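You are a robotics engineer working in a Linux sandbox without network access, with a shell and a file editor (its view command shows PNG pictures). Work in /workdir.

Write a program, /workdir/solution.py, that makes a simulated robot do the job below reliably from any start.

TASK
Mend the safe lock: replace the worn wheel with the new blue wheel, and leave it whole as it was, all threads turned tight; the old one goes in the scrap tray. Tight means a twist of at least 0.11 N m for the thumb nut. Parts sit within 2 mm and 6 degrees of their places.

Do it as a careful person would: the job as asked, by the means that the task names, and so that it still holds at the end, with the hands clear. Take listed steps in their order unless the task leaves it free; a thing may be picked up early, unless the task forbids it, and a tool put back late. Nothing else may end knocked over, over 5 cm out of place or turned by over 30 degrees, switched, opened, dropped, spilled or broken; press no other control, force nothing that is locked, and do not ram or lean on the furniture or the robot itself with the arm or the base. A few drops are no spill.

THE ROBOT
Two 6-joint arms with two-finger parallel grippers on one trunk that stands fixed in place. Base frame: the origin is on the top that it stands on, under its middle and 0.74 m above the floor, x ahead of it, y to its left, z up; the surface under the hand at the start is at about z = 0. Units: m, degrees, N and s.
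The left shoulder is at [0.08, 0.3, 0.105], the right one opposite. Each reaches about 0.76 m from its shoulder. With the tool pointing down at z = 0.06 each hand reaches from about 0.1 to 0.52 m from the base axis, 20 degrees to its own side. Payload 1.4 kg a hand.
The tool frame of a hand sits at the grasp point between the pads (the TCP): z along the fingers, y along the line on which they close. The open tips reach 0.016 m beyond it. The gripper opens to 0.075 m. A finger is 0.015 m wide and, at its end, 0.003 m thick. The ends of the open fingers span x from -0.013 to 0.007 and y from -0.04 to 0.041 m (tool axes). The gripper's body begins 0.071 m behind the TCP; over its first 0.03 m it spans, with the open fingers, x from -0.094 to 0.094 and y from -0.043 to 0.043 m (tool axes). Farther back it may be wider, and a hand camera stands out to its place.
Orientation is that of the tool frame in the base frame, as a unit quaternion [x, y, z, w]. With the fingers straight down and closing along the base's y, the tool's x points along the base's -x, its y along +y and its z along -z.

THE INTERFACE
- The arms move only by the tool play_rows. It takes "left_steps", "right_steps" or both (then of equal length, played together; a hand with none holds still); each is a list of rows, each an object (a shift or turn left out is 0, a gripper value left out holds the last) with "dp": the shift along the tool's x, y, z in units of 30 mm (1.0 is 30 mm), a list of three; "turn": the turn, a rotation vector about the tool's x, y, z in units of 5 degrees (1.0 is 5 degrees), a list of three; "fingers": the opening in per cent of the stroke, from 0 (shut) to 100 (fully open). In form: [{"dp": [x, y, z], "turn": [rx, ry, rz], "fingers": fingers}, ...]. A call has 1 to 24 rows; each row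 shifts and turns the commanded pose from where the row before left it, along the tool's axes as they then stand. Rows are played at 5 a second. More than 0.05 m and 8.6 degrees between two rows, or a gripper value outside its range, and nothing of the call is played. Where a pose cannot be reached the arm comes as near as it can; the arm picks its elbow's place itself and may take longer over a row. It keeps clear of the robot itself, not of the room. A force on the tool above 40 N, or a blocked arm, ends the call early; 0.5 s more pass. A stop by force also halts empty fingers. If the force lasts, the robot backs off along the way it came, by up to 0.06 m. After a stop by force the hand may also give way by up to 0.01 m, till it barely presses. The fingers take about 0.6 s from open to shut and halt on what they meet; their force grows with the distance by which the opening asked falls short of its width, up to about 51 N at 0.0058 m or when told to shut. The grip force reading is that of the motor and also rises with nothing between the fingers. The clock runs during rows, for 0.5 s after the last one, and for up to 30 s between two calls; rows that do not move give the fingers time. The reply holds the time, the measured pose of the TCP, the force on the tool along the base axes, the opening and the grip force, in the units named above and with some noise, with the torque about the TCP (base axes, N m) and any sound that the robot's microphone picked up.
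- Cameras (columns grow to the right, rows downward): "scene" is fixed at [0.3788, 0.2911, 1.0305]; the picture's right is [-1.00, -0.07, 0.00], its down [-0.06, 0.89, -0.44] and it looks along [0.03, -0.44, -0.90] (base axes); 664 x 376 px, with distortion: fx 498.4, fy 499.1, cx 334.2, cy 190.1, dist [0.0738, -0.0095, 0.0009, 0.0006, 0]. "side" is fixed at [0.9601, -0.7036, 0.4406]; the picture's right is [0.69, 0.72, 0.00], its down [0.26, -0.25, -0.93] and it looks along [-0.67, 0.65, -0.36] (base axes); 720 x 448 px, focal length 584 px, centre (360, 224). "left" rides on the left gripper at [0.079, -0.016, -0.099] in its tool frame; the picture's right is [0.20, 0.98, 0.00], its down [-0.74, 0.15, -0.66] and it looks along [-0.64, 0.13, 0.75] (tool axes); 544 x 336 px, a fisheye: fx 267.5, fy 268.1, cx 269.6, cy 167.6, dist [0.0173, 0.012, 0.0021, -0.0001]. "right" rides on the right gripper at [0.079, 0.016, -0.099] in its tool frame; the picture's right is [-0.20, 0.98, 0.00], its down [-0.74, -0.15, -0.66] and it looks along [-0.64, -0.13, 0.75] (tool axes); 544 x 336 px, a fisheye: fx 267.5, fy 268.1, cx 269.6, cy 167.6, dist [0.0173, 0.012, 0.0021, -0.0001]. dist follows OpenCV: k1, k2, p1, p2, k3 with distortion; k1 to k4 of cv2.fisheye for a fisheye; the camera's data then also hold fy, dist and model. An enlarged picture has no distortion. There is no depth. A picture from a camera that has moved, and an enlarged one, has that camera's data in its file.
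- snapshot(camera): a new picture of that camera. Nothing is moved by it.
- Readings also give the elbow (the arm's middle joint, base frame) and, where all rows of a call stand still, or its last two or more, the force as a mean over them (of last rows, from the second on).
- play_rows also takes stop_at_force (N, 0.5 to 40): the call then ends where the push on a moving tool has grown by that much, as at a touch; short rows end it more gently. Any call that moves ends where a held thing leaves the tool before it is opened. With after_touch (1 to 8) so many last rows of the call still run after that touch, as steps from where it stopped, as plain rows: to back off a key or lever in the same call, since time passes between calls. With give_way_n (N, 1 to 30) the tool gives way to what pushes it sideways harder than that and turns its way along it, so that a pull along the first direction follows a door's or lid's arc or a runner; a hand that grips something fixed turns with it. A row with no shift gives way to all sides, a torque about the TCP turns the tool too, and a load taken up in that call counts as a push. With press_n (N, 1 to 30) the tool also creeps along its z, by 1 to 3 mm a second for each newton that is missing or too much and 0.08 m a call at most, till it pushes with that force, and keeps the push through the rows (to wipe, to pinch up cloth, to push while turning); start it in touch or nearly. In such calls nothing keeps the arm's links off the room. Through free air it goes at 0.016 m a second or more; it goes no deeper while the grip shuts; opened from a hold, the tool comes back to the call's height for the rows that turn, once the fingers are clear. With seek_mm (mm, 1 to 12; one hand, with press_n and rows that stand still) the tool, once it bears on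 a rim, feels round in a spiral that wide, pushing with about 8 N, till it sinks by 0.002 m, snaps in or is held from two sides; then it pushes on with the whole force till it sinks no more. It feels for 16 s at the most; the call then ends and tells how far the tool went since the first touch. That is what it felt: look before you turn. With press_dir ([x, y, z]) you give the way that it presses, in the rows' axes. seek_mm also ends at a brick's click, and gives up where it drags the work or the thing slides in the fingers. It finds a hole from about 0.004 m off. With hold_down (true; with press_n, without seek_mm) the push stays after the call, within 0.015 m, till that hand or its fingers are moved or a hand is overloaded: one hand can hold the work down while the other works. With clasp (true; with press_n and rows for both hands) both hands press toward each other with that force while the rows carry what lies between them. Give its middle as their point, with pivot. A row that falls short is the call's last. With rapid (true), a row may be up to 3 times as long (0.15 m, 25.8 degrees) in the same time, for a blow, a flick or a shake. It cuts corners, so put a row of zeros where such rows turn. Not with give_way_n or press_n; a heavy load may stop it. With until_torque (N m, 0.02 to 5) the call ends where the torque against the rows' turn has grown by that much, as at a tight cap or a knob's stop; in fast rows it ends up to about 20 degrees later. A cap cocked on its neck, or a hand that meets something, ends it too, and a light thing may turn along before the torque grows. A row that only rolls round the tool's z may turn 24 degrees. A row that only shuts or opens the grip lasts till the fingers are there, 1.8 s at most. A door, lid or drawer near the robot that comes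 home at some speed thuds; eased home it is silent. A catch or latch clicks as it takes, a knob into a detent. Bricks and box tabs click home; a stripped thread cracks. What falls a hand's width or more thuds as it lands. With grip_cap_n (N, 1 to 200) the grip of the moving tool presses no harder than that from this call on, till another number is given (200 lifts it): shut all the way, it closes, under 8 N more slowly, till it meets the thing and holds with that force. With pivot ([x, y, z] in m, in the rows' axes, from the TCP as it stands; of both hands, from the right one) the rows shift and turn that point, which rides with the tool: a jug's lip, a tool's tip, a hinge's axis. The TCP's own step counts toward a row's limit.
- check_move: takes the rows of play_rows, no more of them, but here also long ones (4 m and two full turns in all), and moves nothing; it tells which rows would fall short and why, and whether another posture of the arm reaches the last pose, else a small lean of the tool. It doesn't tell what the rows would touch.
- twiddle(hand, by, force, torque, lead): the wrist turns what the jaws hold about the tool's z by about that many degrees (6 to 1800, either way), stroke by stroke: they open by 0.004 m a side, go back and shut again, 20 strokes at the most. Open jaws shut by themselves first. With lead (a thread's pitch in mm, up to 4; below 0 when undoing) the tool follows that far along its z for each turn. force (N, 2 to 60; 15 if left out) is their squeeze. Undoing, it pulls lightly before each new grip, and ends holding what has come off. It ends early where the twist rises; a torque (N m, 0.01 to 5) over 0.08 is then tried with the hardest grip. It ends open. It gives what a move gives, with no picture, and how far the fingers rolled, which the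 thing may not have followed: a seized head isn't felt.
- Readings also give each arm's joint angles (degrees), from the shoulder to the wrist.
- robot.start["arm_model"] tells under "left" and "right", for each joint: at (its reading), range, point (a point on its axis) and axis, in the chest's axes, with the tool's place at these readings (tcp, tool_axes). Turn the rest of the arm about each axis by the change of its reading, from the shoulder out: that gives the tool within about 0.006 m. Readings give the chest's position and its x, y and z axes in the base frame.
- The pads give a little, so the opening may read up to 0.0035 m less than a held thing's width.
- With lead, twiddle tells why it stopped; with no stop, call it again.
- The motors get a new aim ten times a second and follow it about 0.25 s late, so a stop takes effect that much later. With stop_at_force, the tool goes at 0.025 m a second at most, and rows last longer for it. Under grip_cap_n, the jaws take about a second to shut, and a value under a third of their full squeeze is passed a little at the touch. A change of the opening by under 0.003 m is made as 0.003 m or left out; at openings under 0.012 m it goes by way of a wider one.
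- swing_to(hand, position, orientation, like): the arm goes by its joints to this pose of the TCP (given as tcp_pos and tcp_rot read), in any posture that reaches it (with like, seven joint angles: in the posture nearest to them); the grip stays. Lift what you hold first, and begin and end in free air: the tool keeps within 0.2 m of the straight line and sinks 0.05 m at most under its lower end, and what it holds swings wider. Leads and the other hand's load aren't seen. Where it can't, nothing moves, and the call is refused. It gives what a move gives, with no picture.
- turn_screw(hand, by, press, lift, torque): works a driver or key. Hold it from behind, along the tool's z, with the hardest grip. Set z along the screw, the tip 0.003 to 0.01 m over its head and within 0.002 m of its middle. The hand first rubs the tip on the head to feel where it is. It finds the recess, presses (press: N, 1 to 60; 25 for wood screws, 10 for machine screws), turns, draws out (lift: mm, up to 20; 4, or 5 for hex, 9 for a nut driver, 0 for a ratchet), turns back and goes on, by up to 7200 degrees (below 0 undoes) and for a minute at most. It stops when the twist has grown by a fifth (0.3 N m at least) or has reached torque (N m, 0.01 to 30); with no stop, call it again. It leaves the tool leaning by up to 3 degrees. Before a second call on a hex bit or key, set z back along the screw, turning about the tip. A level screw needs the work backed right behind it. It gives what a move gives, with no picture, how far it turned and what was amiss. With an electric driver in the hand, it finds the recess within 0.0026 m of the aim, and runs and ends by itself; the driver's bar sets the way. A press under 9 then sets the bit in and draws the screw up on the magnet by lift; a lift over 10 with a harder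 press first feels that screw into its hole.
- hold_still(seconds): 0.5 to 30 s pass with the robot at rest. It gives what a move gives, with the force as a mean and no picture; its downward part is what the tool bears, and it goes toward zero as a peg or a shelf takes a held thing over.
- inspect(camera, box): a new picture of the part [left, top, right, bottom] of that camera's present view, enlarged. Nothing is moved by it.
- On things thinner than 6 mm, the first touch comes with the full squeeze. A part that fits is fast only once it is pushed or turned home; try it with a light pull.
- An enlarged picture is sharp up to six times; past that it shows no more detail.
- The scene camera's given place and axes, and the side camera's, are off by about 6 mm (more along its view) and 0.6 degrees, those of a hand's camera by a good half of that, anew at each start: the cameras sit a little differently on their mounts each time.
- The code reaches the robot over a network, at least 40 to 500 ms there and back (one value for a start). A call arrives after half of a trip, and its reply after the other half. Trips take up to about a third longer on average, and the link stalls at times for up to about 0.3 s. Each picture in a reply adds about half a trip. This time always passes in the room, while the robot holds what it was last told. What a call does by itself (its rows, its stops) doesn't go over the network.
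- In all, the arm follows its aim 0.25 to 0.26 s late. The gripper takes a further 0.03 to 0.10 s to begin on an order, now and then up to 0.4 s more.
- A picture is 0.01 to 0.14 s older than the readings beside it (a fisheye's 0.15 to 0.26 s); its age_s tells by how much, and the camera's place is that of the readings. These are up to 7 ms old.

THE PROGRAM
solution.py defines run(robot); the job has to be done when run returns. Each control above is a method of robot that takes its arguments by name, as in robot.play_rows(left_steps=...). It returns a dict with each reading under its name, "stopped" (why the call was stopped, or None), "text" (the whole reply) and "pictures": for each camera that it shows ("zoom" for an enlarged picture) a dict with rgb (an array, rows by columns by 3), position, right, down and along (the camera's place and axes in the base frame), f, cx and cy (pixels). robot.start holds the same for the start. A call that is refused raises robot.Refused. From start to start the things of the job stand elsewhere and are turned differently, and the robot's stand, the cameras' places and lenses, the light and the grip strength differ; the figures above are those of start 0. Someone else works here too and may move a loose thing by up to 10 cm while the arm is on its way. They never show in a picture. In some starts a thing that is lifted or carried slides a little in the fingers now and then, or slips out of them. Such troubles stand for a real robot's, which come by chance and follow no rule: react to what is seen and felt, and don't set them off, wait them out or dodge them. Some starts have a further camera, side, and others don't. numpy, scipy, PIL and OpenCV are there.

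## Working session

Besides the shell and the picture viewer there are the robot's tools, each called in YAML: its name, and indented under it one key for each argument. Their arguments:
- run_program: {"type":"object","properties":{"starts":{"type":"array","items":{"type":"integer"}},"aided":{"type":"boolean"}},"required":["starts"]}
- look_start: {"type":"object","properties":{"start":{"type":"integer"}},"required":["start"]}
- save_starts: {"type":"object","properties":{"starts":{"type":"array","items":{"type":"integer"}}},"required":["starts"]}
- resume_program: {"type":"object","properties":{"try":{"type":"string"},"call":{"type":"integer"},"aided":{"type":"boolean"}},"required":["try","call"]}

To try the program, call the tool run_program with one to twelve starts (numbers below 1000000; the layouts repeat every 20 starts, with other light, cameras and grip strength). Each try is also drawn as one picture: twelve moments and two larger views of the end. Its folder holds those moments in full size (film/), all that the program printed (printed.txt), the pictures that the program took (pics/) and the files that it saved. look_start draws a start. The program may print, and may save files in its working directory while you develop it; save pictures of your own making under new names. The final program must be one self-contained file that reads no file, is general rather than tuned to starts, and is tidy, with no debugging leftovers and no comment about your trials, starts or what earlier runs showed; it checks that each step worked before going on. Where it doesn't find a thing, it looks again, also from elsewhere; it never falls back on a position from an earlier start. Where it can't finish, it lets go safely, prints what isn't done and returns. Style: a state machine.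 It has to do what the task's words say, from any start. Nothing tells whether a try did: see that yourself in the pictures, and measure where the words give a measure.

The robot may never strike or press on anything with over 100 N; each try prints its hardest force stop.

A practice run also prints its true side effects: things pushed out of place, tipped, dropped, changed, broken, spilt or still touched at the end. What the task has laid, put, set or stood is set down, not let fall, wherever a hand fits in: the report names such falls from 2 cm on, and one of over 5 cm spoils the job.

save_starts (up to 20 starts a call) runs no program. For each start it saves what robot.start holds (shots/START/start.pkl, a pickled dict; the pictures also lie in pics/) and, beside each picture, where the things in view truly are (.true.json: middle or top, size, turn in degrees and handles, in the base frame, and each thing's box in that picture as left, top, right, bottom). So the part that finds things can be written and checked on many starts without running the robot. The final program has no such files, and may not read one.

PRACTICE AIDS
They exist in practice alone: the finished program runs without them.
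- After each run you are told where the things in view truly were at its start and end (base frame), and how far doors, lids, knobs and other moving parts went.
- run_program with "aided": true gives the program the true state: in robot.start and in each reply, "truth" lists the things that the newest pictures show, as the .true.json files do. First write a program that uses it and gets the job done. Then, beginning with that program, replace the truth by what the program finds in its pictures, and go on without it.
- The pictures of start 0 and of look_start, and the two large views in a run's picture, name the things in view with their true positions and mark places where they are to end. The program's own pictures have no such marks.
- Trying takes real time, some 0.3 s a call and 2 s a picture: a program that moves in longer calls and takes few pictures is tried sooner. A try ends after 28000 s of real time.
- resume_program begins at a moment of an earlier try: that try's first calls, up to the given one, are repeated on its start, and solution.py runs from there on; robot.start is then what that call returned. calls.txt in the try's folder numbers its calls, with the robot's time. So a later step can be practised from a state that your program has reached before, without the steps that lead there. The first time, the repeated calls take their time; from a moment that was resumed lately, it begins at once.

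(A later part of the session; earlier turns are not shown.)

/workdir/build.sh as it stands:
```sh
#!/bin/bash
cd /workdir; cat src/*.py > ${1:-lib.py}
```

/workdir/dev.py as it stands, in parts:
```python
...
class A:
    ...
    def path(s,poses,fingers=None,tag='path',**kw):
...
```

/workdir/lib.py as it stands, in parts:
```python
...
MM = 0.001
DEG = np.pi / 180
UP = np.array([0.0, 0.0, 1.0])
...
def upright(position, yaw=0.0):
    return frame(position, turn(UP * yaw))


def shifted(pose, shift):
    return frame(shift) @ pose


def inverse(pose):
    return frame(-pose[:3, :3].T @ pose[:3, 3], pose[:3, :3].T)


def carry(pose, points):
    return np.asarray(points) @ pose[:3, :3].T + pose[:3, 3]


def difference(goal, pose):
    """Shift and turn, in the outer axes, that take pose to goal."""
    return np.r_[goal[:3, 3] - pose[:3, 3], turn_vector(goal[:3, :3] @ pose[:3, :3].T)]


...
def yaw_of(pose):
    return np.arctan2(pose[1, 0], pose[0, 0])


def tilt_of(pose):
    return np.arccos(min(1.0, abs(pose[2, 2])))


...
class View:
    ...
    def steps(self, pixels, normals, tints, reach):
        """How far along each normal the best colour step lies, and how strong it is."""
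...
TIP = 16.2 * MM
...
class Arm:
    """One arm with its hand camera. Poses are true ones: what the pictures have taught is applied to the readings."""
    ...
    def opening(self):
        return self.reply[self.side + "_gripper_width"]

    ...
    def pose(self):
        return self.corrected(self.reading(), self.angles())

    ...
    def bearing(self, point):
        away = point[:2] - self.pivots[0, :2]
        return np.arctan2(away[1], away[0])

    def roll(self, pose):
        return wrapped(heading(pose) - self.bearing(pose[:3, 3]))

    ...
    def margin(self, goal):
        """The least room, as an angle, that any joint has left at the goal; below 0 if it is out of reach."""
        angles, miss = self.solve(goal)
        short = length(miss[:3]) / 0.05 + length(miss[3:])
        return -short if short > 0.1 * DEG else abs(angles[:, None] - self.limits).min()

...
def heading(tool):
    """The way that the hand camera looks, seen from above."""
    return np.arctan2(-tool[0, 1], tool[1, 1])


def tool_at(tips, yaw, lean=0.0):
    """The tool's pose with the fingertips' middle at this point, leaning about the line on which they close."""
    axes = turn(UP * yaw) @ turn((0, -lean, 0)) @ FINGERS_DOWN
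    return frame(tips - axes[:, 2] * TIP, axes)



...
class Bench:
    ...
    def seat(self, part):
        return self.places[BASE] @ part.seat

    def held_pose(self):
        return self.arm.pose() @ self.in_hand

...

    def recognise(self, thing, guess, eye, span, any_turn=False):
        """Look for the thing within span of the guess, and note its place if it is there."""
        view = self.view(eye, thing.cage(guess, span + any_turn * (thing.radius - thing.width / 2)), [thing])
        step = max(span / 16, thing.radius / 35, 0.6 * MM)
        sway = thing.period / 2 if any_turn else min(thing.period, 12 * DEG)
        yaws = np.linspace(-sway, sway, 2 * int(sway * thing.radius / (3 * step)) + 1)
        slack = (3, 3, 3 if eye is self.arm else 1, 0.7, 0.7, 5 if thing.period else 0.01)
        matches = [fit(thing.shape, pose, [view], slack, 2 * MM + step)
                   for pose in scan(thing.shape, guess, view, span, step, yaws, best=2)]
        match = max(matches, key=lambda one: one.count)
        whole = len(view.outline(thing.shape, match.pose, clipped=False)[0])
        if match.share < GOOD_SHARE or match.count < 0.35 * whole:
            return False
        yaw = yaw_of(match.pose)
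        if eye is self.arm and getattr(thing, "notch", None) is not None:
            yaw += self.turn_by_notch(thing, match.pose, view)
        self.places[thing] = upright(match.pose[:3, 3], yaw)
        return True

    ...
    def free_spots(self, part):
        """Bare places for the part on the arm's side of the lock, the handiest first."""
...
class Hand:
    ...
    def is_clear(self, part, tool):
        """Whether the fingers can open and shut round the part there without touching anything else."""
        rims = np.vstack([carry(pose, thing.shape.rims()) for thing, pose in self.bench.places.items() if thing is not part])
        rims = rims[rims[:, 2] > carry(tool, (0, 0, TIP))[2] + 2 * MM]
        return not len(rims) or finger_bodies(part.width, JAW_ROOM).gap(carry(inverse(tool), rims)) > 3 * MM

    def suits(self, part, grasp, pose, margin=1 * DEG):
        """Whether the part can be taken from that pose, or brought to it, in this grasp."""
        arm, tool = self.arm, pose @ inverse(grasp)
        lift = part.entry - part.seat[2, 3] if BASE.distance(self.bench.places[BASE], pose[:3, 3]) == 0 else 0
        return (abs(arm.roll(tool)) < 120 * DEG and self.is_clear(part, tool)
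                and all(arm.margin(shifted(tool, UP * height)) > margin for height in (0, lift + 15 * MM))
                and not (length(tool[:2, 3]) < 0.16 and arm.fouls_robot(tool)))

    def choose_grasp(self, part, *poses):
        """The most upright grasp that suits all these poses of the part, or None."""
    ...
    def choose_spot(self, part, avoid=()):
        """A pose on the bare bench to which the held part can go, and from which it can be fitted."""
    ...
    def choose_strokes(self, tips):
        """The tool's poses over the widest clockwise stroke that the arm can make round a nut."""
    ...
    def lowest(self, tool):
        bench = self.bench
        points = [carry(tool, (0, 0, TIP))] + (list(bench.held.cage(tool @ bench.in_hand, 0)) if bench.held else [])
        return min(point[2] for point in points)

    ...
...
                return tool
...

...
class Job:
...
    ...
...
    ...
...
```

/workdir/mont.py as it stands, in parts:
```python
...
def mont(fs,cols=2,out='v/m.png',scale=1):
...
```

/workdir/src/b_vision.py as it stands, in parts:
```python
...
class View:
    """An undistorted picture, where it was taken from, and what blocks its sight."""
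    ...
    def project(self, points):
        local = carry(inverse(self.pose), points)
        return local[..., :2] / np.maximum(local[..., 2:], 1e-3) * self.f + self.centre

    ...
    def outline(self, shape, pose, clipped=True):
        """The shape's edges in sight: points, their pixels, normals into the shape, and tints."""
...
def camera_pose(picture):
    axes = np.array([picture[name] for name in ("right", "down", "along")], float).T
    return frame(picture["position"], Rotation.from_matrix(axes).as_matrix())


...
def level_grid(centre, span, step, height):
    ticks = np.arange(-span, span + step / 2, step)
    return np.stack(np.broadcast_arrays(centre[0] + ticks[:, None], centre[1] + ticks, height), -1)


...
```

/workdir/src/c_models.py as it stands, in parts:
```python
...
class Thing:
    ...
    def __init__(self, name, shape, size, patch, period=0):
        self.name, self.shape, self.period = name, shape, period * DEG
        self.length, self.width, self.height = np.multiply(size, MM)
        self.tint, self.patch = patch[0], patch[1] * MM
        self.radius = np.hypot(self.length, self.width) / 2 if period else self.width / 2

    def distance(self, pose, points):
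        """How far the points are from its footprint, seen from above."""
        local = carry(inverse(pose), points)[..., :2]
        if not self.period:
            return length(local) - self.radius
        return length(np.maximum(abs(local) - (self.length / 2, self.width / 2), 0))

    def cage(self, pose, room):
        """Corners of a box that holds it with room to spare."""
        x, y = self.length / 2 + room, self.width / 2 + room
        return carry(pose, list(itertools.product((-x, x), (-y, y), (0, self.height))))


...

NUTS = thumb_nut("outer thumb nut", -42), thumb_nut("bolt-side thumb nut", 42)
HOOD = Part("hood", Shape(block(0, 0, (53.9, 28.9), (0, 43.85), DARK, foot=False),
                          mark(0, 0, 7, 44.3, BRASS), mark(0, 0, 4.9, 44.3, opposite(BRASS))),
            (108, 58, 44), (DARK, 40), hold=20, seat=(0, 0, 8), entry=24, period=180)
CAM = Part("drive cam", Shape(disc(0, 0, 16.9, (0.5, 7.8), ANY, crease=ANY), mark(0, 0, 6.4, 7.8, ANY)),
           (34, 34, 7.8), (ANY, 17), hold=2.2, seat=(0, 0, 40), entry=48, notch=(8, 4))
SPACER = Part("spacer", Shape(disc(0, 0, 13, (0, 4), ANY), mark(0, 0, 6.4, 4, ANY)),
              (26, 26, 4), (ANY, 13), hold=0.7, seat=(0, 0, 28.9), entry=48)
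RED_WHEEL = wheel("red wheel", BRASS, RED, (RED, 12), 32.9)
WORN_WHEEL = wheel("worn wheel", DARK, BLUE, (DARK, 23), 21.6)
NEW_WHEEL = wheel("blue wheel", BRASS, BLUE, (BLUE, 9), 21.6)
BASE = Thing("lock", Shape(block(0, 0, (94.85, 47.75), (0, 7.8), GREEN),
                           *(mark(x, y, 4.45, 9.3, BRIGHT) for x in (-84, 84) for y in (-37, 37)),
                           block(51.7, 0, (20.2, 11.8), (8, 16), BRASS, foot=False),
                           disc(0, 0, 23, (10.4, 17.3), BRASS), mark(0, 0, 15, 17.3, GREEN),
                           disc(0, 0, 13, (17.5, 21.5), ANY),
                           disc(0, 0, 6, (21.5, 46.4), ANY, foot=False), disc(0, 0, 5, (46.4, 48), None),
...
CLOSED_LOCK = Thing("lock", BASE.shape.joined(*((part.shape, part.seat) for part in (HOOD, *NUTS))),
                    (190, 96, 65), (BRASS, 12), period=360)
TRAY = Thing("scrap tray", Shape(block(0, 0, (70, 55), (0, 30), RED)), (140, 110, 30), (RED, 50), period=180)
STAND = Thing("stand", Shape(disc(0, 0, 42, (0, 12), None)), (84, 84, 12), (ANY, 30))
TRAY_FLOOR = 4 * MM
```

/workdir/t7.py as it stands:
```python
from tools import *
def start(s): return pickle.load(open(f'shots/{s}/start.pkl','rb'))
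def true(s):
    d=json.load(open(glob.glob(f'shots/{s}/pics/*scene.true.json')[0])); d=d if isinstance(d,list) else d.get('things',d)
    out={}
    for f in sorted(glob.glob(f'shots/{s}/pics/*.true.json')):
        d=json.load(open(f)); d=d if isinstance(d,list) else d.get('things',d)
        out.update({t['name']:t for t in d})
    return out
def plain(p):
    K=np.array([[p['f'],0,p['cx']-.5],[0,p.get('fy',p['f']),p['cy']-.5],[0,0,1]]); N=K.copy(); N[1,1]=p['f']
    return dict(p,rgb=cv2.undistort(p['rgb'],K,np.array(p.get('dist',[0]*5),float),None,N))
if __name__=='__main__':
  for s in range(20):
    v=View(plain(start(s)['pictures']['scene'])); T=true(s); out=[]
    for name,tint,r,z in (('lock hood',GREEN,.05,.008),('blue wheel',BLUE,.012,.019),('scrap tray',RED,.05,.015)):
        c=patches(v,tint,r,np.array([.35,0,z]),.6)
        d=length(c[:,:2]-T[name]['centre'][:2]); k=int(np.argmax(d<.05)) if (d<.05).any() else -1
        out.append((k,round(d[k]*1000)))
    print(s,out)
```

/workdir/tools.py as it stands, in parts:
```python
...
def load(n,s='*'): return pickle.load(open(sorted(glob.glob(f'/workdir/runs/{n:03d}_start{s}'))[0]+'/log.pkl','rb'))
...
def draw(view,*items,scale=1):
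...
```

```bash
        arm, way = self.arm, difference(goal, self.arm.goal)
        if length(way[:2]) > 12 * MM or length(way[3:]) > 8 * DEG:
            self.rise()
            arm.move(self.raised(goal), **options)
        arm.move(goal, stride=10 * MM, **options)

    def holds(self, part):
        return abs(self.arm.opening() - part.width + 1.5 * MM) < 3 * MM

    def hover(self, part, grasp, height):
        """Bring the open fingertips this high over the part's top."""
        tool = shifted(self.bench.places[part] @ inverse(grasp), UP * (part.height - part.hold + height))
        self.travel(shifted(tool, UP * 8 * MM), opening=part.width + JAW_ROOM)
        self.arm.settle(tool, 2 * MM, 2 * MM)

    def take(self, part, grasp):
        arm, bench = self.arm, self.bench
        tool = bench.places[part] @ inverse(grasp)
        arm.settle(shifted(tool, UP * (part.height - part.hold + 3 * MM)))
        arm.move(tool, stride=3 * MM)
        if arm.pose()[2, 3] > tool[2, 3] + 2.5 * MM:
            arm.shift(-UP * 2 * MM)
        arm.relax()
        arm.grip(0, grip_cap_n=FULL_GRIP)
        if not self.holds(part):
            arm.grip(part.width + JAW_ROOM)
            raise Trouble(f"the fingers missed the {part.name}")
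        self.now_holding(part, bench.places[part])

    def now_holding(self, part, pose):
        bench = self.bench
        bench.held, bench.in_hand = part, inverse(self.arm.pose()) @ pose
        bench.in_hand[1, 3] = 0
        bench.seated.discard(part)
        del bench.places[part]

    def lower(self, distance, push):
        """Bring the held part down by that distance and push a little beyond; tells how far it is short."""
        arm = self.arm
        level = arm.pose()[2, 3] - distance
        arm.shift(UP * (level - push - arm.goal[2, 3]), stride=3 * MM)
        return arm.pose()[2, 3] - level

    def let_go(self):
        arm, bench, part = self.arm, self.bench, self.bench.held
        arm.relax()
        pose = bench.held_pose()
        arm.grip(part.width + JAW_ROOM)
        bench.places[part], bench.held = upright(pose[:3, 3], yaw_of(pose)), None
        arm.shift(UP * (part.height - part.hold + 10 * MM))

    def set_down(self, pose):
        """Lay the held part on the bench; tells whether it got there."""
        arm, bench = self.arm, self.bench
        self.travel(shifted(pose, UP * 14 * MM) @ inverse(bench.in_hand))
        bench.see_held()
        arm.settle(shifted(pose, UP * 10 * MM) @ inverse(bench.in_hand), 3 * MM, 3 * MM)
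        if self.lower(bench.held_pose()[2, 3], 6 * MM) > 7 * MM:
            return False
        self.let_go()
        return True

    def thread_on(self, part):
        """Bring the held part's hole onto its post or stud; tells whether it went on."""
        arm, bench, drift = self.arm, self.bench, np.zeros(3)
        seat = bench.seat(part)

        def over(level):
            return shifted(seat, UP * (level - seat[2, 3]) - drift) @ inverse(bench.in_hand)

        first = max(part.entry + 10 * MM, BASE.height + 8 * MM if part is HOOD else 0)
        self.travel(over(first))
        bench.see_lock()
        bench.see_held()
        arm.settle(over(first), 1.5 * MM, 3 * MM)
        arm.move(over(part.entry + 10 * MM), stride=4 * MM)
        for attempt in range(14):
            arm.settle(over(part.entry + 6.5 * MM))
            arm.move(over(part.entry + 1.5 * MM), stride=2 * MM)
            bench.see_lock()
            bench.see_held()
            miss = (bench.held_pose()[:3, 3] - seat[:3, 3]) * (1, 1, 0)
            if length(miss) < (0.8 + 0.1 * attempt) * MM:
                if self.lower(bench.held_pose()[2, 3] - part.entry, 6.5 * MM) < -3 * MM:
                    return True
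            if attempt:
                drift += 0.5 * miss
            arm.move(over(part.entry + 8 * MM), stride=4 * MM)
        return False

    def lay_in_tray(self):
        """Set the held wheel on the tray's floor, leaning the hand outward as far as its reach asks for."""
        arm, bench, part = self.arm, self.bench, self.bench.held
        spot = carry(bench.places[TRAY], UP * TRAY_FLOOR)
        spot -= turn(UP * arm.bearing(spot)) @ (12 * MM, 0, 0)
        tool = self.leaning_over(spot)
        tool = shifted(tool, UP * (spot[2] - self.lowest(tool)))
        self.travel(shifted(tool, UP * (TRAY.height + 12 * MM)))
        was = bench.places[TRAY]
        if not bench.see(TRAY, 30 * MM):
            return False
        tool = shifted(tool, bench.places[TRAY][:3, 3] - was[:3, 3])
        arm.move(shifted(tool, UP * (TRAY.height + 12 * MM)), shifted(tool, UP * 15 * MM), stride=8 * MM)
        self.lower(arm.pose()[2, 3] - tool[2, 3], 5 * MM)
        self.let_go()
        bench.places[part][2, 3] = bench.places[TRAY][2, 3] + TRAY_FLOOR
        return True

    def leaning_over(self, point):
        """The most upright pose of the tool with the fingertips at the point, and room to rise from there."""
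        for lean in range(0, 52, 3):
            tool = tool_at(point, self.arm.bearing(point), lean * DEG)
            if all(self.arm.margin(shifted(tool, UP * height)) > 3 * DEG for height in (10 * MM, 60 * MM)):
                return tool
        raise Trouble("that place is out of the arm's reach")

    # -- thumb nuts

    def reach_for_nut(self, nut, tool):
        """Bring the open fingers round the nut, at this pose of a stroke."""
        arm, opening = self.arm, nut.width + JAW_ROOM
        if length(arm.goal[:3, 3] - tool[:3, 3]) > 12 * MM:
            above = shifted(tool, UP * 18 * MM)
            self.travel(above, opening=opening)
            arm.settle(above, 2 * MM, 2 * MM)
            self.bench.see_lock()
            arm.settle(above, 1.5 * MM, 2 * MM)
        arm.move(tool, stride=4 * MM, swing=8 * DEG)
        arm.settle(tool, 1.2 * MM, 1.5 * MM, tries=3)

    def pinch_nut(self, nut, force):
        self.arm.grip(0, grip_cap_n=force)
        if not self.holds(nut):
            self.unpinch_nut(nut)
            raise Trouble(f"the fingers missed the {nut.name}")

    def unpinch_nut(self, nut):
        self.arm.relax()
        self.arm.grip(nut.width + JAW_ROOM)

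    def comes_free(self):
        """Pull lightly at the pinched nut; tells whether it came along."""
        arm, start = self.arm, self.arm.goal
        level = arm.pose()[2, 3]
        arm.shift(UP * 8 * MM)
        if arm.pose()[2, 3] > level + 4 * MM:
            return True
        arm.move(start, stride=8 * MM)
        return False
E
cat > src/g_job.py <<'E'


# ---------------------------------------------------------------- the job

ASIDE, SCRAP, LOCK = "laid aside", "put in the scrap tray", "fitted"
STEPS = ([(part, ASIDE) for part in (*NUTS, HOOD, CAM, RED_WHEEL, SPACER)] + [(WORN_WHEEL, SCRAP)]
         + [(part, LOCK) for part in (NEW_WHEEL, SPACER, RED_WHEEL, CAM, HOOD, *NUTS)])
TROUBLES_PER_STEP = 8
MOST_TURNING = 12 * 360 * DEG


class Job:
    """A state machine: each state is a method that does its work, checks it, and returns the next state."""

    def __init__(self, robot):
        self.arms = [Arm(robot, side) for side in ("left", "right")]
        self.bench = Bench(robot)
        self.arm = self.hand = None
        self.steps, self.troubles = list(STEPS), 0
        self.threaded, self.turned, self.idle_twist = set(NUTS), {}, [0.0]
        self.resume = self.find_lock

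    @property
    def part(self):
        return self.steps[0][0]

    @property
    def destination(self):
        return self.steps[0][1]

    # -- getting ready

    def find_lock(self):
        bench, middle = self.bench, np.array([0.35, 0.0, 0.0])
        for arm in [None] + self.arms:
            if arm:
                home = arm.goal
                self.draw_back(arm)
            found = bench.search(CLOSED_LOCK, bench.scene, middle, 0.55)
            if arm:
                arm.move(home)
            if found:
                break
        else:
            raise Trouble("the lock is nowhere to be seen")
        lock = bench.places.pop(CLOSED_LOCK)
        bench.places[BASE] = upright(lock[:3, 3] * (1, 1, 0), yaw_of(lock))
        for part, destination in STEPS:
            if destination != LOCK:
                bench.places[part] = bench.seat(part)
                bench.seated.add(part)
        return self.choose_arm

    @staticmethod
    def draw_back(arm):
        arm.regain_aim()
        arm.shift((-0.13, 0, 0), stride=15 * MM)

    def choose_arm(self):
        """The nearer arm works, unless it stands behind the lock, where the leaflet is in its way."""
        lock = self.bench.places[BASE]
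        self.arms.sort(key=lambda arm: arm.reach(lock[:3, 3]) + 0.5 * max(0, carry(inverse(lock), arm.pivots[0])[1]))
        self.arm = self.bench.arm = self.arms[0]
        self.hand = Hand(self.arm, self.bench)
        self.draw_back(self.arm)
        self.home, self.resume = self.arm.goal, self.calibrate
        return self.calibrate

    def calibrate(self):
        arm, bench = self.arm, self.bench
        arm.move(self.home, opening=FULL_OPENING)
        if not any(arm.find_mount() for _ in range(2)):
            raise Trouble("the hand camera does not make out the fingertips")
        lock = bench.places[BASE]
        along = min(yaw_of(lock), yaw_of(lock) + np.pi, key=lambda yaw: abs(wrapped(yaw - arm.bearing(lock[:3, 3]))))
        ways = (-45, 0, 25, 100), (-20, 0, -25, 90), (0, 0, 0, 85)
        for (x, y, swing, height), room in zip(ways, (55, 20, 10)):
            tool = tool_at(carry(upright(lock[:3, 3], along), np.array([x, y, height]) * MM), along + swing * DEG)
            arm.move(tool)
            arm.ease_to(tool)
            bench.see_lock(room * MM)
        arm.move(shifted(tool, UP * 5 * MM))
        arm.find_friction()
        self.resume = self.find_spares
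        return self.find_spares

    def find_spares(self):
        bench, lock = self.bench, self.bench.places[BASE][:3, 3]
        for thing, level in (NEW_WHEEL, STAND.height), (TRAY, 0):
            if thing not in bench.places:
                self.hunt(thing, lock + UP * level, 0.45)
        bench.places[STAND] = upright(bench.places[NEW_WHEEL][:3, 3] * (1, 1, 0))
        idle = self.arms[1]
        if length(idle.goal[:2, 3] - bench.places[TRAY][:2, 3]) < 0.25:
            idle.regain_aim()
            idle.shift(UP * 0.12, stride=15 * MM)
        self.resume = self.next_move
        return self.next_move

    def hunt(self, thing, centre, span):
        """Search round the centre with both cameras, with the hand here and at several other places."""
        arm, bench = self.arm, self.bench
        lock = bench.places[BASE][:3, 3]
        for stage in range(5):
            if stage:
                toward = (centre, lock)[stage % 2]
                yaw = arm.bearing(toward) + (0, 25, -35, -25, 35)[stage] * DEG
                tips = arm.pivots[0] * (1, 1, 0) + turn(UP * arm.bearing(toward)) @ (0.25, 0, 0.11)
                self.hand.travel(tool_at(tips, yaw, 10 * DEG), opening=FULL_OPENING if not bench.held else None)
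            if any(bench.search(thing, eye, centre, span) for eye in (bench.scene, arm)):
                return
        raise Trouble(f"the {thing.name} is nowhere to be seen")

    # -- one part after the other

    def next_move(self):
        if not self.steps:
            return self.withdraw
        if self.part in self.threaded:
            return self.loosen if self.destination == ASIDE else self.run_down
        if not self.bench.held:
            return self.pick
        if self.destination == SCRAP:
            return self.scrap
        fits = self.destination == LOCK and self.hand.suits(self.part, self.bench.in_hand, self.bench.seat(self.part), 0.2 * DEG)
        return self.insert if fits else self.lay_aside

    def step_done(self):
        print(f"{self.part.name}: {self.destination}")
        self.steps.pop(0)
        self.troubles = 0
        return self.next_move

    def strokes(self):
        return self.hand.choose_strokes(carry(self.bench.seat(self.part), UP * 6 * MM))

    def loosen(self):
        arm, hand, nut, stroke = self.arm, self.hand, self.part, self.strokes()[::-1]
        while self.turned.get(nut, 0) < MOST_TURNING:
            hand.reach_for_nut(nut, stroke[0])
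            hand.pinch_nut(nut, FULL_GRIP)
            arm.move(*stroke[1:], swing=8 * DEG)
            self.turned[nut] = self.turned.get(nut, 0) + 7.5 * DEG * (len(stroke) - 1)
            if hand.comes_free():
                self.threaded.remove(nut)
                hand.now_holding(nut, upright(carry(arm.pose(), (0, 0, TIP)) - UP * 1.5 * MM, yaw_of(self.bench.seat(nut))))
                hand.rise()
                self.bench.see_held()
                return self.next_move
            hand.unpinch_nut(nut)
        self.turned[nut] = 0
        raise Trouble(f"the {nut.name} does not come off")

    def pick(self):
        hand, bench, part = self.hand, self.bench, self.part
        for _ in range(4):
            expected = bench.places[part]
            grasp = hand.choose_grasp(part, expected, bench.seat(part))
            grasp = hand.choose_grasp(part, expected) if grasp is None else grasp
            if grasp is None:
                raise Trouble(f"the fingers cannot get at the {part.name}")
            hand.hover(part, grasp, 8 * MM)
            if part in bench.seated:
                bench.see_lock()
            if not bench.see(part):
                bench.seated.discard(part)
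                self.hunt(part, expected[:3, 3] * (1, 1, 0), SEARCH_SPAN)
            elif length(difference(bench.places[part], expected)[3:]) < 4 * DEG:
                if part is WORN_WHEEL and part in bench.notches:
                    bench.notches.setdefault(NEW_WHEEL, bench.notches[part])
                hand.take(part, grasp)
                hand.rise()
                bench.see_held()
                return self.next_move
        raise Trouble(f"the {part.name} does not stay where it was seen")

    def lay_aside(self):
        hand, bench, part, taken = self.hand, self.bench, self.part, []
        while not hand.set_down(pose := hand.choose_spot(part, taken)):
            taken.append(pose[:3, 3])
            hand.rise()
        if not bench.see(part):
            raise Trouble(f"the {part.name} is not where it was laid")
        return self.step_done if self.destination == ASIDE else self.next_move

    def scrap(self):
        hand, bench, part = self.hand, self.bench, self.part
        if not hand.lay_in_tray():
            self.hunt(TRAY, bench.places[TRAY][:3, 3] * (1, 1, 0), SEARCH_SPAN)
            raise Trouble("the scrap tray is not where it was")
        hand.rise()
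        if not bench.see(part, 25 * MM) or TRAY.distance(bench.places[TRAY], bench.places[part][:3, 3]) > 0:
            raise Trouble(f"the {part.name} is not seen in the tray")
        return self.step_done

    def insert(self):
        arm, hand, bench, part = self.arm, self.hand, self.bench, self.part
        if not hand.thread_on(part):
            raise Trouble(f"the {part.name} does not go on")
        if part in NUTS:
            return self.start_thread
        if hand.lower(bench.held_pose()[2, 3] - part.seat[2, 3], 4 * MM) > 2.5 * MM:
            raise Trouble(f"the {part.name} sticks on its way down")
        hand.let_go()
        bench.seated.add(part)
        return self.check_seat

    def check_seat(self):
        bench, part = self.bench, self.part
        yaw = yaw_of(bench.places[part])
        bench.places[part] = upright(bench.seat(part)[:3, 3], yaw)
        bench.see_lock()
        if not bench.see(part, 4 * MM):
            raise Trouble(f"the {part.name} is not seen in its place")
        off = difference(bench.places[part], bench.seat(part))
        if length(off[:3]) > 1.8 * MM or (part is not SPACER and abs(off[5]) > 3.5 * DEG):
            raise Trouble(f"the {part.name} sits {length(off[:3]) / MM:.1f} mm and {off[5] / DEG:.1f} degrees off")
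        return self.step_done

    def start_thread(self):
        """Press the nut lightly on the thread and give it its first turn before letting go."""
        arm, hand, bench, nut = self.arm, self.hand, self.bench, self.part
        hand.lower(bench.held_pose()[2, 3] - nut.seat[2, 3] - 5 * MM, 3 * MM)
        axis = frame(bench.seat(nut)[:3, 3])
        twists = [axis @ upright((0, 0, 0), -k * 7.5 * DEG) @ inverse(axis) @ arm.goal for k in range(1, 21)]
        arm.move(*itertools.takewhile(lambda tool: arm.margin(tool) > 1.5 * DEG, twists), swing=8 * DEG)
        hand.let_go()
        bench.seated.add(nut)
        self.threaded.add(nut)
        return self.run_down

    def run_down(self):
        """Turn the nut as far as it was undone, in a grip so light that it slips once the nut is down."""
        arm, hand, nut, stroke = self.arm, self.hand, self.part, self.strokes()
        self.idle_twist = []
        for _ in range(int(np.ceil(max(self.turned[nut], 2 * np.pi) / (7.5 * DEG * (len(stroke) - 1))))):
            hand.reach_for_nut(nut, stroke[0])
            hand.pinch_nut(nut, LIGHT_GRIP)
            arm.move(*(shifted(tool, -UP * MM) for tool in stroke[1:]), swing=8 * DEG)
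            self.idle_twist.append(arm.twist())
            hand.unpinch_nut(nut)
        self.turned[nut] = 0
        self.bench.places[nut] = self.bench.seat(nut)
        return self.tighten

    def tighten(self):
        """Turn in small steps with the full grip till the twist has grown well past what counts as tight."""
        arm, hand, nut, stroke = self.arm, self.hand, self.part, self.strokes()
        idle = np.median(self.idle_twist)
        for _ in range(4):
            hand.reach_for_nut(nut, stroke[0])
            hand.pinch_nut(nut, FULL_GRIP)
            twists = []
            for tool in arm.route(stroke[0], stroke[-1], 1.0, 4 * DEG):
                arm.move(tool, swing=2 * DEG)
                twists.append(arm.twist() - idle)
                if len(twists) > 3 and twists[-1] > 2 * TIGHT and twists[-2] > TIGHT:
                    break
            hand.unpinch_nut(nut)
            if np.sort(twists)[-2:].mean() > 1.5 * TIGHT:
                print(f"{nut.name}: turned with {max(twists):.2f} N m")
                return self.check_nut
        raise Trouble(f"the {nut.name} does not get tight")

    def check_nut(self):
        bench, nut = self.bench, self.part
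        self.arm.shift(UP * 16 * MM)
        bench.see_lock()
        if not bench.see(nut, 4 * MM) or bench.places[nut][2, 3] > nut.seat[2, 3] + 1.8 * MM:
            raise Trouble(f"the {nut.name} is not seen down on the hood")
        return self.step_done

    # -- endings and mishaps

    def withdraw(self):
        self.hand.travel(self.home, opening=FULL_OPENING)
        print("The lock is mended.")

    def recover(self):
        """Get the hand into free air, and take note if a part has left it."""
        arm, bench = self.arm, self.bench
        if arm:
            part = bench.held
            if part and not self.hand.holds(part):
                bench.places[part] = upright(bench.held_pose()[:3, 3] * (1, 1, 0), yaw_of(bench.held_pose()))
                bench.held = None
            if not bench.held:
                arm.grip(self.part.width + JAW_ROOM)
            self.hand.rise()
            arm.regain_aim()
        return self.resume

    def give_up(self):
        for part, destination in self.steps:
            print(f"Not done: the {part.name} is not {destination}.")
        try:
            if self.bench.held:
                self.hand.set_down(self.hand.choose_spot(self.bench.held))
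            if self.arm:
                self.hand.travel(self.home)
        except Trouble as trouble:
            print(f"The hand stays where it is: {trouble}.")


def run(robot):
    job = Job(robot)
    state = job.find_lock
    while state:
        try:
            state = state()
        except (Trouble, robot.Refused) as trouble:
            print(f"Trouble: {trouble}.")
            job.troubles += 1
            state = job.recover if job.troubles <= TROUBLES_PER_STEP else job.give_up
E
./build.sh && python3 -c "import lib" && wc -l lib.py
```

```text
1464 lib.py
```

```bash
cd /workdir && cat > t9.py <<'E'
from t7 import *
import sys,time,lib
class Fake:
    class Refused(Exception): pass
    def __init__(s,n): s.start=start(n)
    def inspect(s,camera,box): return {'pictures':{'zoom':plain(s.start['pictures'][camera])}}
    def check_move(s,**k): return {'text':''}
ims=[]
for n in map(int,sys.argv[1:]):
    t0=time.time(); r=Fake(n); T=true(n); j=Job(r); b=j.bench
    def P(name,z=0): return upright(T[name]['centre'][:2]+[z],T[name]['yaw']*DEG)
    b.places={BASE:P('lock hood'),TRAY:P('scrap tray'),STAND:P('blue wheel'),NEW_WHEEL:P('blue wheel',.012)}
    for part,d in STEPS:
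        if d!=LOCK: b.places[part]=b.seat(part); b.seated.add(part)
    Job.draw_back=staticmethod(lambda a:None); j.choose_arm(); a,h=j.arm,j.hand
    def desc(g,p):
        if g is None: return None
        t=p@inverse(g); return (round(heading(t)/DEG),round(tilt_of(t)/DEG),round(a.margin(t)/DEG))
    print(n,a.side,end=' ')
    for nut in NUTS:
        s=h.choose_strokes(carry(b.seat(nut),UP*.006)); print('stroke',len(s),round(a.roll(s[0])/DEG),round(tilt_of(s[0])/DEG),end=' ')
    print('tray lean',round(tilt_of(h.leaning_over(b.places[TRAY][:3,3]))/DEG))
    for part in (*NUTS,HOOD,CAM,RED_WHEEL,SPACER):
        g=h.choose_grasp(part,b.places[part]); d=desc(g,b.places[part]); b.held,b.in_hand=part,g; del b.places[part]; b.seated.discard(part)
        try: p=h.choose_spot(part); b.places[part]=p; print('  ',part.name[:5],d,(p[:2,3]*1000).round(),desc(g,p),len(b.free_spots(CAM)),end='')
        except Trouble as e: print(e)
    del b.places[WORN_WHEEL]
    g=h.choose_grasp(NEW_WHEEL,b.places[NEW_WHEEL],b.seat(NEW_WHEEL)); print('\n   new',desc(g,b.places[NEW_WHEEL]),round(time.time()-t0,1),'s')
    p=plain(r.start['pictures']['scene']); v=View(p,camera_pose(p)); im=p['rgb'].copy()
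    pts=carry(b.places[BASE],level_grid((0,0),.45,.005,0.)); 
    for q in v.project(pts[~b.bare][::2]): cv2.circle(im,tuple(int(x) for x in q),0,(255,0,255),-1)
    for part in (*NUTS,HOOD,CAM,RED_WHEEL,SPACER):
        if part in b.places: cv2.polylines(im,[v.project(carry(b.places[part],part.shape.pieces[0][1].outline@np.eye(2,3))).astype(np.int32)],True,(0,255,255))
    ims.append(im)
mont(ims[:6],2)
E
rm -f v/m.png; python3 t9.py 1 4 0 6 15 16
```

```text
1 left stroke 24 90 0 stroke 24 90 0 tray lean 27
   outer (-90, 0, 22) [215.  80.] (-90, 0, 35) 862   bolt- (-90, 0, 17) [215. 125.] (-90, 0, 36) 820   hood (-90, 0, 26) [170.  -5.] (-90, 0, 27) 323   drive (-90, 0, 23) [300. 215.] (-90, 0, 36) 277   red w (-90, 0, 25) [300. -60.] (-90, 0, 16) 213   space (-90, 0, 26) [170.  90.] (0, 0, 37) 163
   new (-90, 0, 32) 1.0 s
4 left stroke 24 90 0 stroke 24 90 0 tray lean 27
   outer (-90, 0, 22) [215.  80.] (-90, 0, 35) 863   bolt- (-90, 0, 17) [215. 125.] (-90, 0, 36) 820   hood (-90, 0, 26) [170.  -5.] (-90, 0, 27) 323   drive (-90, 0, 23) [300. 215.] (-90, 0, 36) 277   red w (-90, 0, 25) [300. -60.] (-90, 0, 16) 213   space (-90, 0, 26) [170.  90.] (0, 0, 37) 163
   new (-90, 0, 32) 0.8 s
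0 right stroke 24 90 0 stroke 24 90 8 tray lean 45
   outer (0, 0, 16) [ 370. -135.] (0, 0, 28) 1532   bolt- (150, 0, 8) [ 325. -135.] (150, 0, 7) 1451   hood (0, 0, 17) [ 455. -180.] (0, 0, 15) 1033   drive (0, 0, 14) [ 275. -140.] (0, 0, 35) 877   red w (0, 0, 16) [230. -50.] (0, 0, 34) 830   space (0, 0, 17) [ 360. -180.] (90, 0, 33) 752
   new (0, 0, 34) 1.3 s
6 right stroke 24 90 0 stroke 24 90 8 tray lean 39
   outer (0, 0, 16) [320. -85.] (0, 0, 30) 1981   bolt- (162, 0, 5) [275. -85.] (162, 0, 8) 1900   hood (0, 0, 18) [ 405. -130.] (0, 0, 20) 1334   drive (0, 0, 15) [225. -90.] (0, 0, 36) 1178   red w (0, 0, 17) [180.   0.] (0, 0, 33) 1131   space (0, 0, 18) [ 310. -130.] (90, 0, 34) 1053
   new (0, 0, 34) 2.4 s
15 left stroke 24 90 0 stroke 24 90 0 tray lean 0
   outer (45, 0, 14) [350. 258.] (45, 0, 34) 1115   bolt- (-135, 0, 11) [318. 226.] (-135, 0, 7) 1034   hood (-135, 0, 5) [265. 308.] (-105, 0, 22) 722   drive (-135, 0, 5) [343. 308.] (-105, 0, 19) 691   red w (-135, 0, 5) [272. 194.] (-135, 0, 19) 557   space (-135, 0, 5) [318. 106.] (-135, 0, 27) 463
   new (45, 6, 10) 1.2 s
16 left stroke 24 90 0 stroke 24 90 0 tray lean 0
   outer (45, 0, 14) [350. 258.] (45, 0, 34) 2091   bolt- (-135, 0, 11) [318. 226.] (-135, 0, 7) 2010   hood (-135, 0, 5) [226. 177.] (-135, 0, 31) 1737   drive (-135, 0, 5) [315. 103.] (-135, 0, 28) 1618   red w (-135, 0, 5) [410. 375.] (-105, 0, 7) 1415   space (-135, 0, 5) [311. 283.] (-105, 0, 26) 1402
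   new (45, 6, 10) 1.1 s
```

View /workdir/v/m.png

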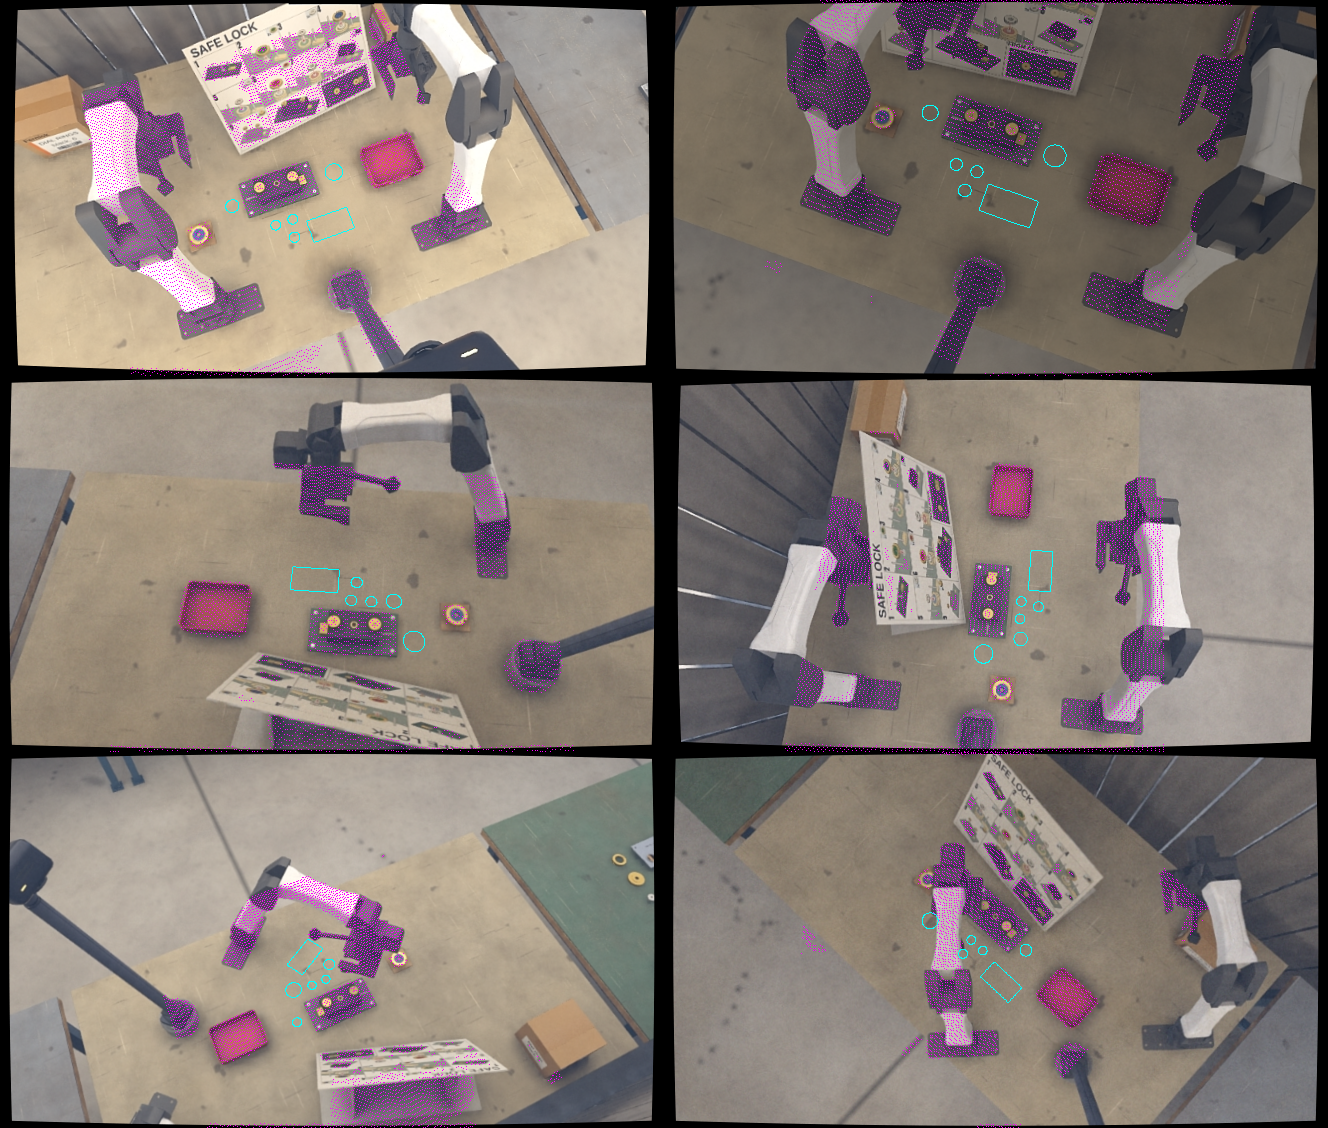

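```bash
cd /workdir && python3 - <<'E'
p='src/f_hands.py'; s=open(p).read()
s=s.replace('''        lift = part.entry - part.seat[2, 3] if BASE.distance(self.bench.places[BASE], pose[:3, 3]) == 0 else 0
        return (abs(arm.roll(tool)) < 120 * DEG and self.is_clear(part, tool)''','''        in_lock = BASE.distance(self.bench.places[BASE], pose[:3, 3]) == 0
        lift = in_lock * (max(part.entry, POST_TOP) - part.seat[2, 3])
        return (abs(arm.roll(tool)) < 112 * DEG - margin and self.is_clear(part, tool)''')
s=s.replace('''        points = [carry(tool, (0, 0, TIP))] + (list(bench.held.cage(tool @ bench.in_hand, 0)) if bench.held else [])
        return min(point[2] for point in points)''','''        tips = carry(tool, (0, 0, TIP))[2]
        return min(tips, carry(tool @ bench.in_hand, bench.held.foot)[:, 2].min()) if bench.held else tips''')
s=s.replace("(12 * MM, 0, 0)\n        tool = self.leaning_over(spot)","(20 * MM, 0, 0)\n        tool = self.leaning_over(spot + UP * 20 * MM)")
s=s.replace('''        """The most upright pose of the tool with the fingertips at the point, and room to rise from there."""
        for lean in range(0, 52, 3):
            tool = tool_at(point, self.arm.bearing(point), lean * DEG)
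            if all(self.arm.margin(shifted(tool, UP * height)) > 3 * DEG for height in (10 * MM, 60 * MM)):''','''        """The most upright pose of the tool with the fingertips at the point."""
        for lean in range(0, 52, 2):
            tool = tool_at(point, self.arm.bearing(point), lean * DEG)
            if self.arm.margin(tool) > 3 * DEG:''')
open(p,'w').write(s)
p='src/c_models.py'; s=open(p).read()
s=s.replace('''        self.radius = np.hypot(self.length, self.width) / 2 if period else self.width / 2
''','''        self.radius = np.hypot(self.length, self.width) / 2 if period else self.width / 2
        self.foot = shape.pieces[0][1].outline @ np.eye(2, 3)
''')
s=s.replace("TRAY_FLOOR = 4 * MM","TRAY_FLOOR = 4 * MM\nPOST_TOP = 48 * MM")
open(p,'w').write(s)
E
./build.sh; cat > dbg.py <<'E'
"""dev wrapper: runs lib.run with logging; pickles the job at each state for resuming."""
import sys,os,pickle,copyreg,time,traceback,functools
os.environ['OMP_NUM_THREADS']=os.environ['OPENBLAS_NUM_THREADS']='1'
sys.path.insert(0,'/workdir')
import numpy as np, cv2
cv2.setNumThreads(1)
import lib
from lib import *
np.set_printoptions(suppress=True,linewidth=200,precision=1)
THINGS=[*NUTS,HOOD,CAM,SPACER,RED_WHEEL,WORN_WHEEL,NEW_WHEEL,BASE,CLOSED_LOCK,TRAY,STAND]
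def thing(i): return THINGS[i]
for c in (Thing,Part): copyreg.pickle(c,lambda t:(thing,(THINGS.index(t),)))
def six(d): return np.r_[d[:3]/MM,d[3:]/DEG]
class Proxy:
    def __init__(s,r,n=0): s.r,s.n,s.t,s.truth,s.pic,s.start,s.Refused=r,n,0,[],0,r.start,r.Refused
    def __reduce__(s): return (int,())
    def __getattr__(s,k):
        f=getattr(s.r,k)
        def call(**kw):
            s.n+=1; out=f(**kw); s.t=out.get('t',s.t); s.truth=out.get('truth',s.truth); s.pic+=bool(out.get('pictures'))
            extra={k:v for k,v in out.items() if not k.startswith(('right','left','chest')) and k not in('pictures','text','t','truth') and v}
            if extra: print('   !',s.n,extra)
            return out
        return call
R=None; FITS=[]; VIEWS=[]
def tru(part=None):
    key={'outer thumb nut':'nut','bolt-side thumb nut':'nut','drive cam':'cam'}.get(part.name,part.name) if part else ''
    return ' '.join(f"<{t['name'][:6]} {np.array(t['centre'])*1000} y{t.get('yaw')} t{t.get('tilt')}>" for t in R.truth if 'centre' in t and key in t['name'] and not any(w in t['name'] for w in('box','leaflet')))
def wrap(cls,name,after):
    f=getattr(cls,name)
    @functools.wraps(f)
    def g(self,*a,**k):
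        n0=len(FITS); before=after(self,None,None,a,True); out='raised'
        try: out=f(self,*a,**k); return out
        finally: after(self,out,before,a,False,FITS[n0:])
    setattr(cls,name,g)
def best(fits): 
    m=max(fits,key=lambda m:m.count) if fits else None
    return f'{m.share:.2f}/{m.count}'+(f'x{len(fits)}' if len(fits)>2 else '') if m else '-'
def install():
    fit0=lib.fit
    def fit(shape,guess,views,*a):
        m=fit0(shape,guess,views,*a); FITS.append(m); VIEWS[:]=[(views[0],shape,m.pose)]; return m
    lib.fit=fit
    notch0=lib.find_notch
    def notch(*a):
        out=notch0(*a); print(f'    notch {out[0]/DEG:.1f} c{out[1]:.1f}'); return out
    lib.find_notch=notch
    def shot(tag):
        if VIEWS:
            import tools; v,s,p=VIEWS[0]; cv2.imwrite(f'bad_{R.n}_{tag}.jpg',tools.draw(v,(s,p))[...,::-1])
    def lock(b,out,before,a,pre,fits=()):
        if pre: return b.arm.pose()
        print(f'    lock {best(fits)}',six(difference(b.arm.pose(),before)),f'#{R.n}')
        if out=='raised' or max(m.share for m in fits)<.72: shot('lock')
    def held(b,out,before,a,pre,fits=()):
        if pre: return b.in_hand
        print(f'    held {best(fits)}',six(difference(b.in_hand,before)),f'#{R.n}')
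        if out=='raised' or max(m.share for m in fits)<.7: shot('held')
    def rec(b,out,before,a,pre,fits=()):
        if pre: return
        th=a[0]; p=b.places.get(th)
        print(f'    see {th.name[:9]} {type(a[2]).__name__[:3]} {out} {best(fits)}',*((p[:3,3]/MM,f'y{yaw_of(p)/DEG:.1f}','d',six(difference(p,a[1]))[:3]) if out is True else (a[1][:3,3]/MM,)),tru(th),f'#{R.n}')
        if out is not True or max(m.share for m in fits)<.7: shot('see')
    def lower(h,out,before,a,pre,fits=()):
        if pre: return
        b=h.bench; print('    lower',np.array(a)/MM,'short',out if out=='raised' else round(out/MM,1),'at',b.held_pose()[:3,3]/MM,'F',h.arm.reply[h.arm.side+'_force'])
    def grip(a,out,before,args,pre,fits=()):
        if not pre and args[0]==0 and STATE[0] not in('loosen','run_down'): print('    grip',round(a.opening()/MM,1),'tips',carry(a.pose(),(0,0,TIP))/MM,'h',round(heading(a.pose())/DEG),'tilt',round(tilt_of(a.pose())/DEG),'F',a.reply[a.side+'_force'])
    def free(h,out,before,a,pre,fits=()):
        if pre: return print(f'{h.arm.twist():.2f}',end=' ')
        if out: print('free')
    def unpinch(h,out,before,a,pre,fits=()):
        if pre and STATE[0]!='loosen': print(f'{h.arm.twist():.2f}',end=' ')
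    def friction(a,out,before,args,pre,fits=()):
        if not pre: print('    drag',(a.drag/DEG*10).round(),'droop',(a.droop/DEG*10).round(),'offs',a.offsets[:6]/DEG,a.offsets[6:]/MM)
    def mount(a,out,before,args,pre,fits=()):
        if not pre: print('    mount',out,best(fits),(a.mount-a.read_mount)[:3,3]/MM)
    for c,n,f in((Bench,'see_lock',lock),(Bench,'see_held',held),(Bench,'recognise',rec),(Hand,'lower',lower),(Arm,'grip',grip),(Hand,'comes_free',free),(Hand,'unpinch_nut',unpinch),(Arm,'find_friction',friction),(Arm,'find_mount',mount)): wrap(c,n,f)
    twist0=Arm.twist
    def twist(a):
        v=twist0(a)
        if STATE[0]=='tighten': print(v,end=',')
        return v
    Arm.twist=twist
STATE=['']
def main(robot,saved=None,stop=None,prepare=None):
    global R
    install(); R=Proxy(robot)
    if saved:
        job,name,R.n=pickle.load(open(saved,'rb')); job.bench.scene.robot=R; reply=R.hold_still(seconds=0.5)
        for a in job.arms: a.robot,a.reply=R,reply
        state=getattr(job,name)
    else: job=Job(R); state=job.find_lock
    if prepare: state=prepare(job,R) or state
    os.makedirs('st',exist_ok=True)
    while state:
        STATE[0]=name=state.__name__
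        if name not in('next_move','step_done'):
            print(f'\n[{name} {job.steps[0][0].name if job.steps else ""}] t={R.t:.0f} call={R.n} cpu={time.process_time():.0f}'.lstrip('\n' if name not in('tighten','check_nut') else ''),flush=True)
            for a in job.arms: a.lens=dict(a.lens,rgb=np.zeros(a.lens['rgb'].shape[:2],bool)); a.reply={k:v for k,v in a.reply.items() if k!='pictures'}
            job.bench.scene.lens=dict(job.bench.scene.lens,rgb=np.zeros(job.bench.scene.lens['rgb'].shape[:2],bool))
            pickle.dump((job,name,R.n),open(f'st/{R.n}.pkl','wb'))
            if stop and stop(job,name): break
        try: state=state()
        except (Trouble,robot.Refused) as t:
            print(f'TROUBLE: {t} (call {R.n})'); job.troubles+=1
            state=job.recover if job.troubles<=TROUBLES_PER_STEP else job.give_up
        except Exception: traceback.print_exc(file=sys.stdout); break
    print('END t',R.t,'calls',R.n); R.snapshot(camera='scene'); print(tru())
    return job
E
cat > solution.py <<'E'
import sys; sys.path.insert(0,'/workdir')
import dbg
def run(robot):
    dbg.main(robot,stop=lambda job,name: name=='loosen')
E
python3 t9.py 1 0 6 15 | cut -c1-330
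```

```text
1 left stroke 24 90 0 stroke 24 90 0 tray lean 22
   outer (-90, 0, 22) [215.  80.] (-90, 0, 35) 862   bolt- (-90, 0, 17) [215. 125.] (-90, 0, 36) 820   hood (-90, 0, 26) [170.  -5.] (-90, 0, 27) 323   drive (-90, 0, 23) [300. 215.] (-90, 0, 36) 277   red w (-90, 0, 25) [300. -60.] (-90, 0, 16) 213   space (-90, 0, 26) [170.  90.] (0, 0, 37) 163
   new (-90, 0, 32) 1.2 s
0 right stroke 24 90 0 stroke 24 90 8 tray lean 40
   outer (0, 0, 16) [ 370. -135.] (0, 0, 28) 1532   bolt- (138, 0, 13) [ 325. -135.] (3, 0, 32) 1451   hood (0, 0, 17) [ 455. -180.] (0, 0, 15) 1033   drive (0, 0, 14) [ 275. -140.] (0, 0, 35) 877   red w (0, 0, 16) [230. -50.] (0, 0, 34) 830   space (0, 0, 17) [ 360. -180.] (90, 0, 33) 752
   new (0, 0, 34) 1.5 s
6 right stroke 24 90 0 stroke 24 90 8 tray lean 34
   outer (0, 0, 16) [320. -85.] (0, 0, 30) 1981   bolt- (150, 0, 14) [275. -85.] (150, 0, 20) 1900   hood (0, 0, 18) [ 405. -130.] (0, 0, 20) 1334   drive (0, 0, 15) [225. -90.] (0, 0, 36) 1178   red w (0, 0, 17) [180.   0.] (0, 0, 33) 1131   space (0, 0, 18) [ 310. -130.] (90, 0, 34) 1053
   new (0, 0, 34) 1.5 s
15 left stroke 24 90 0 stroke 24 90 0 tray lean 0
   outer (45, 0, 14) [350. 258.] (45, 0, 34) 1115   bolt- (45, 0, 20) [318. 226.] (45, 0, 35) 1034   hood (45, 0, 23) [265. 308.] (45, 0, 32) 699   drive (45, 0, 20) [279. 194.] (45, 0, 37) 592   red w (45, 0, 22) [311.  99.] (45, 0, 34) 441   space (45, 0, 23) [361. 304.] (45, 0, 34) 439
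   new (45, 6, 10) 1.2 s
```

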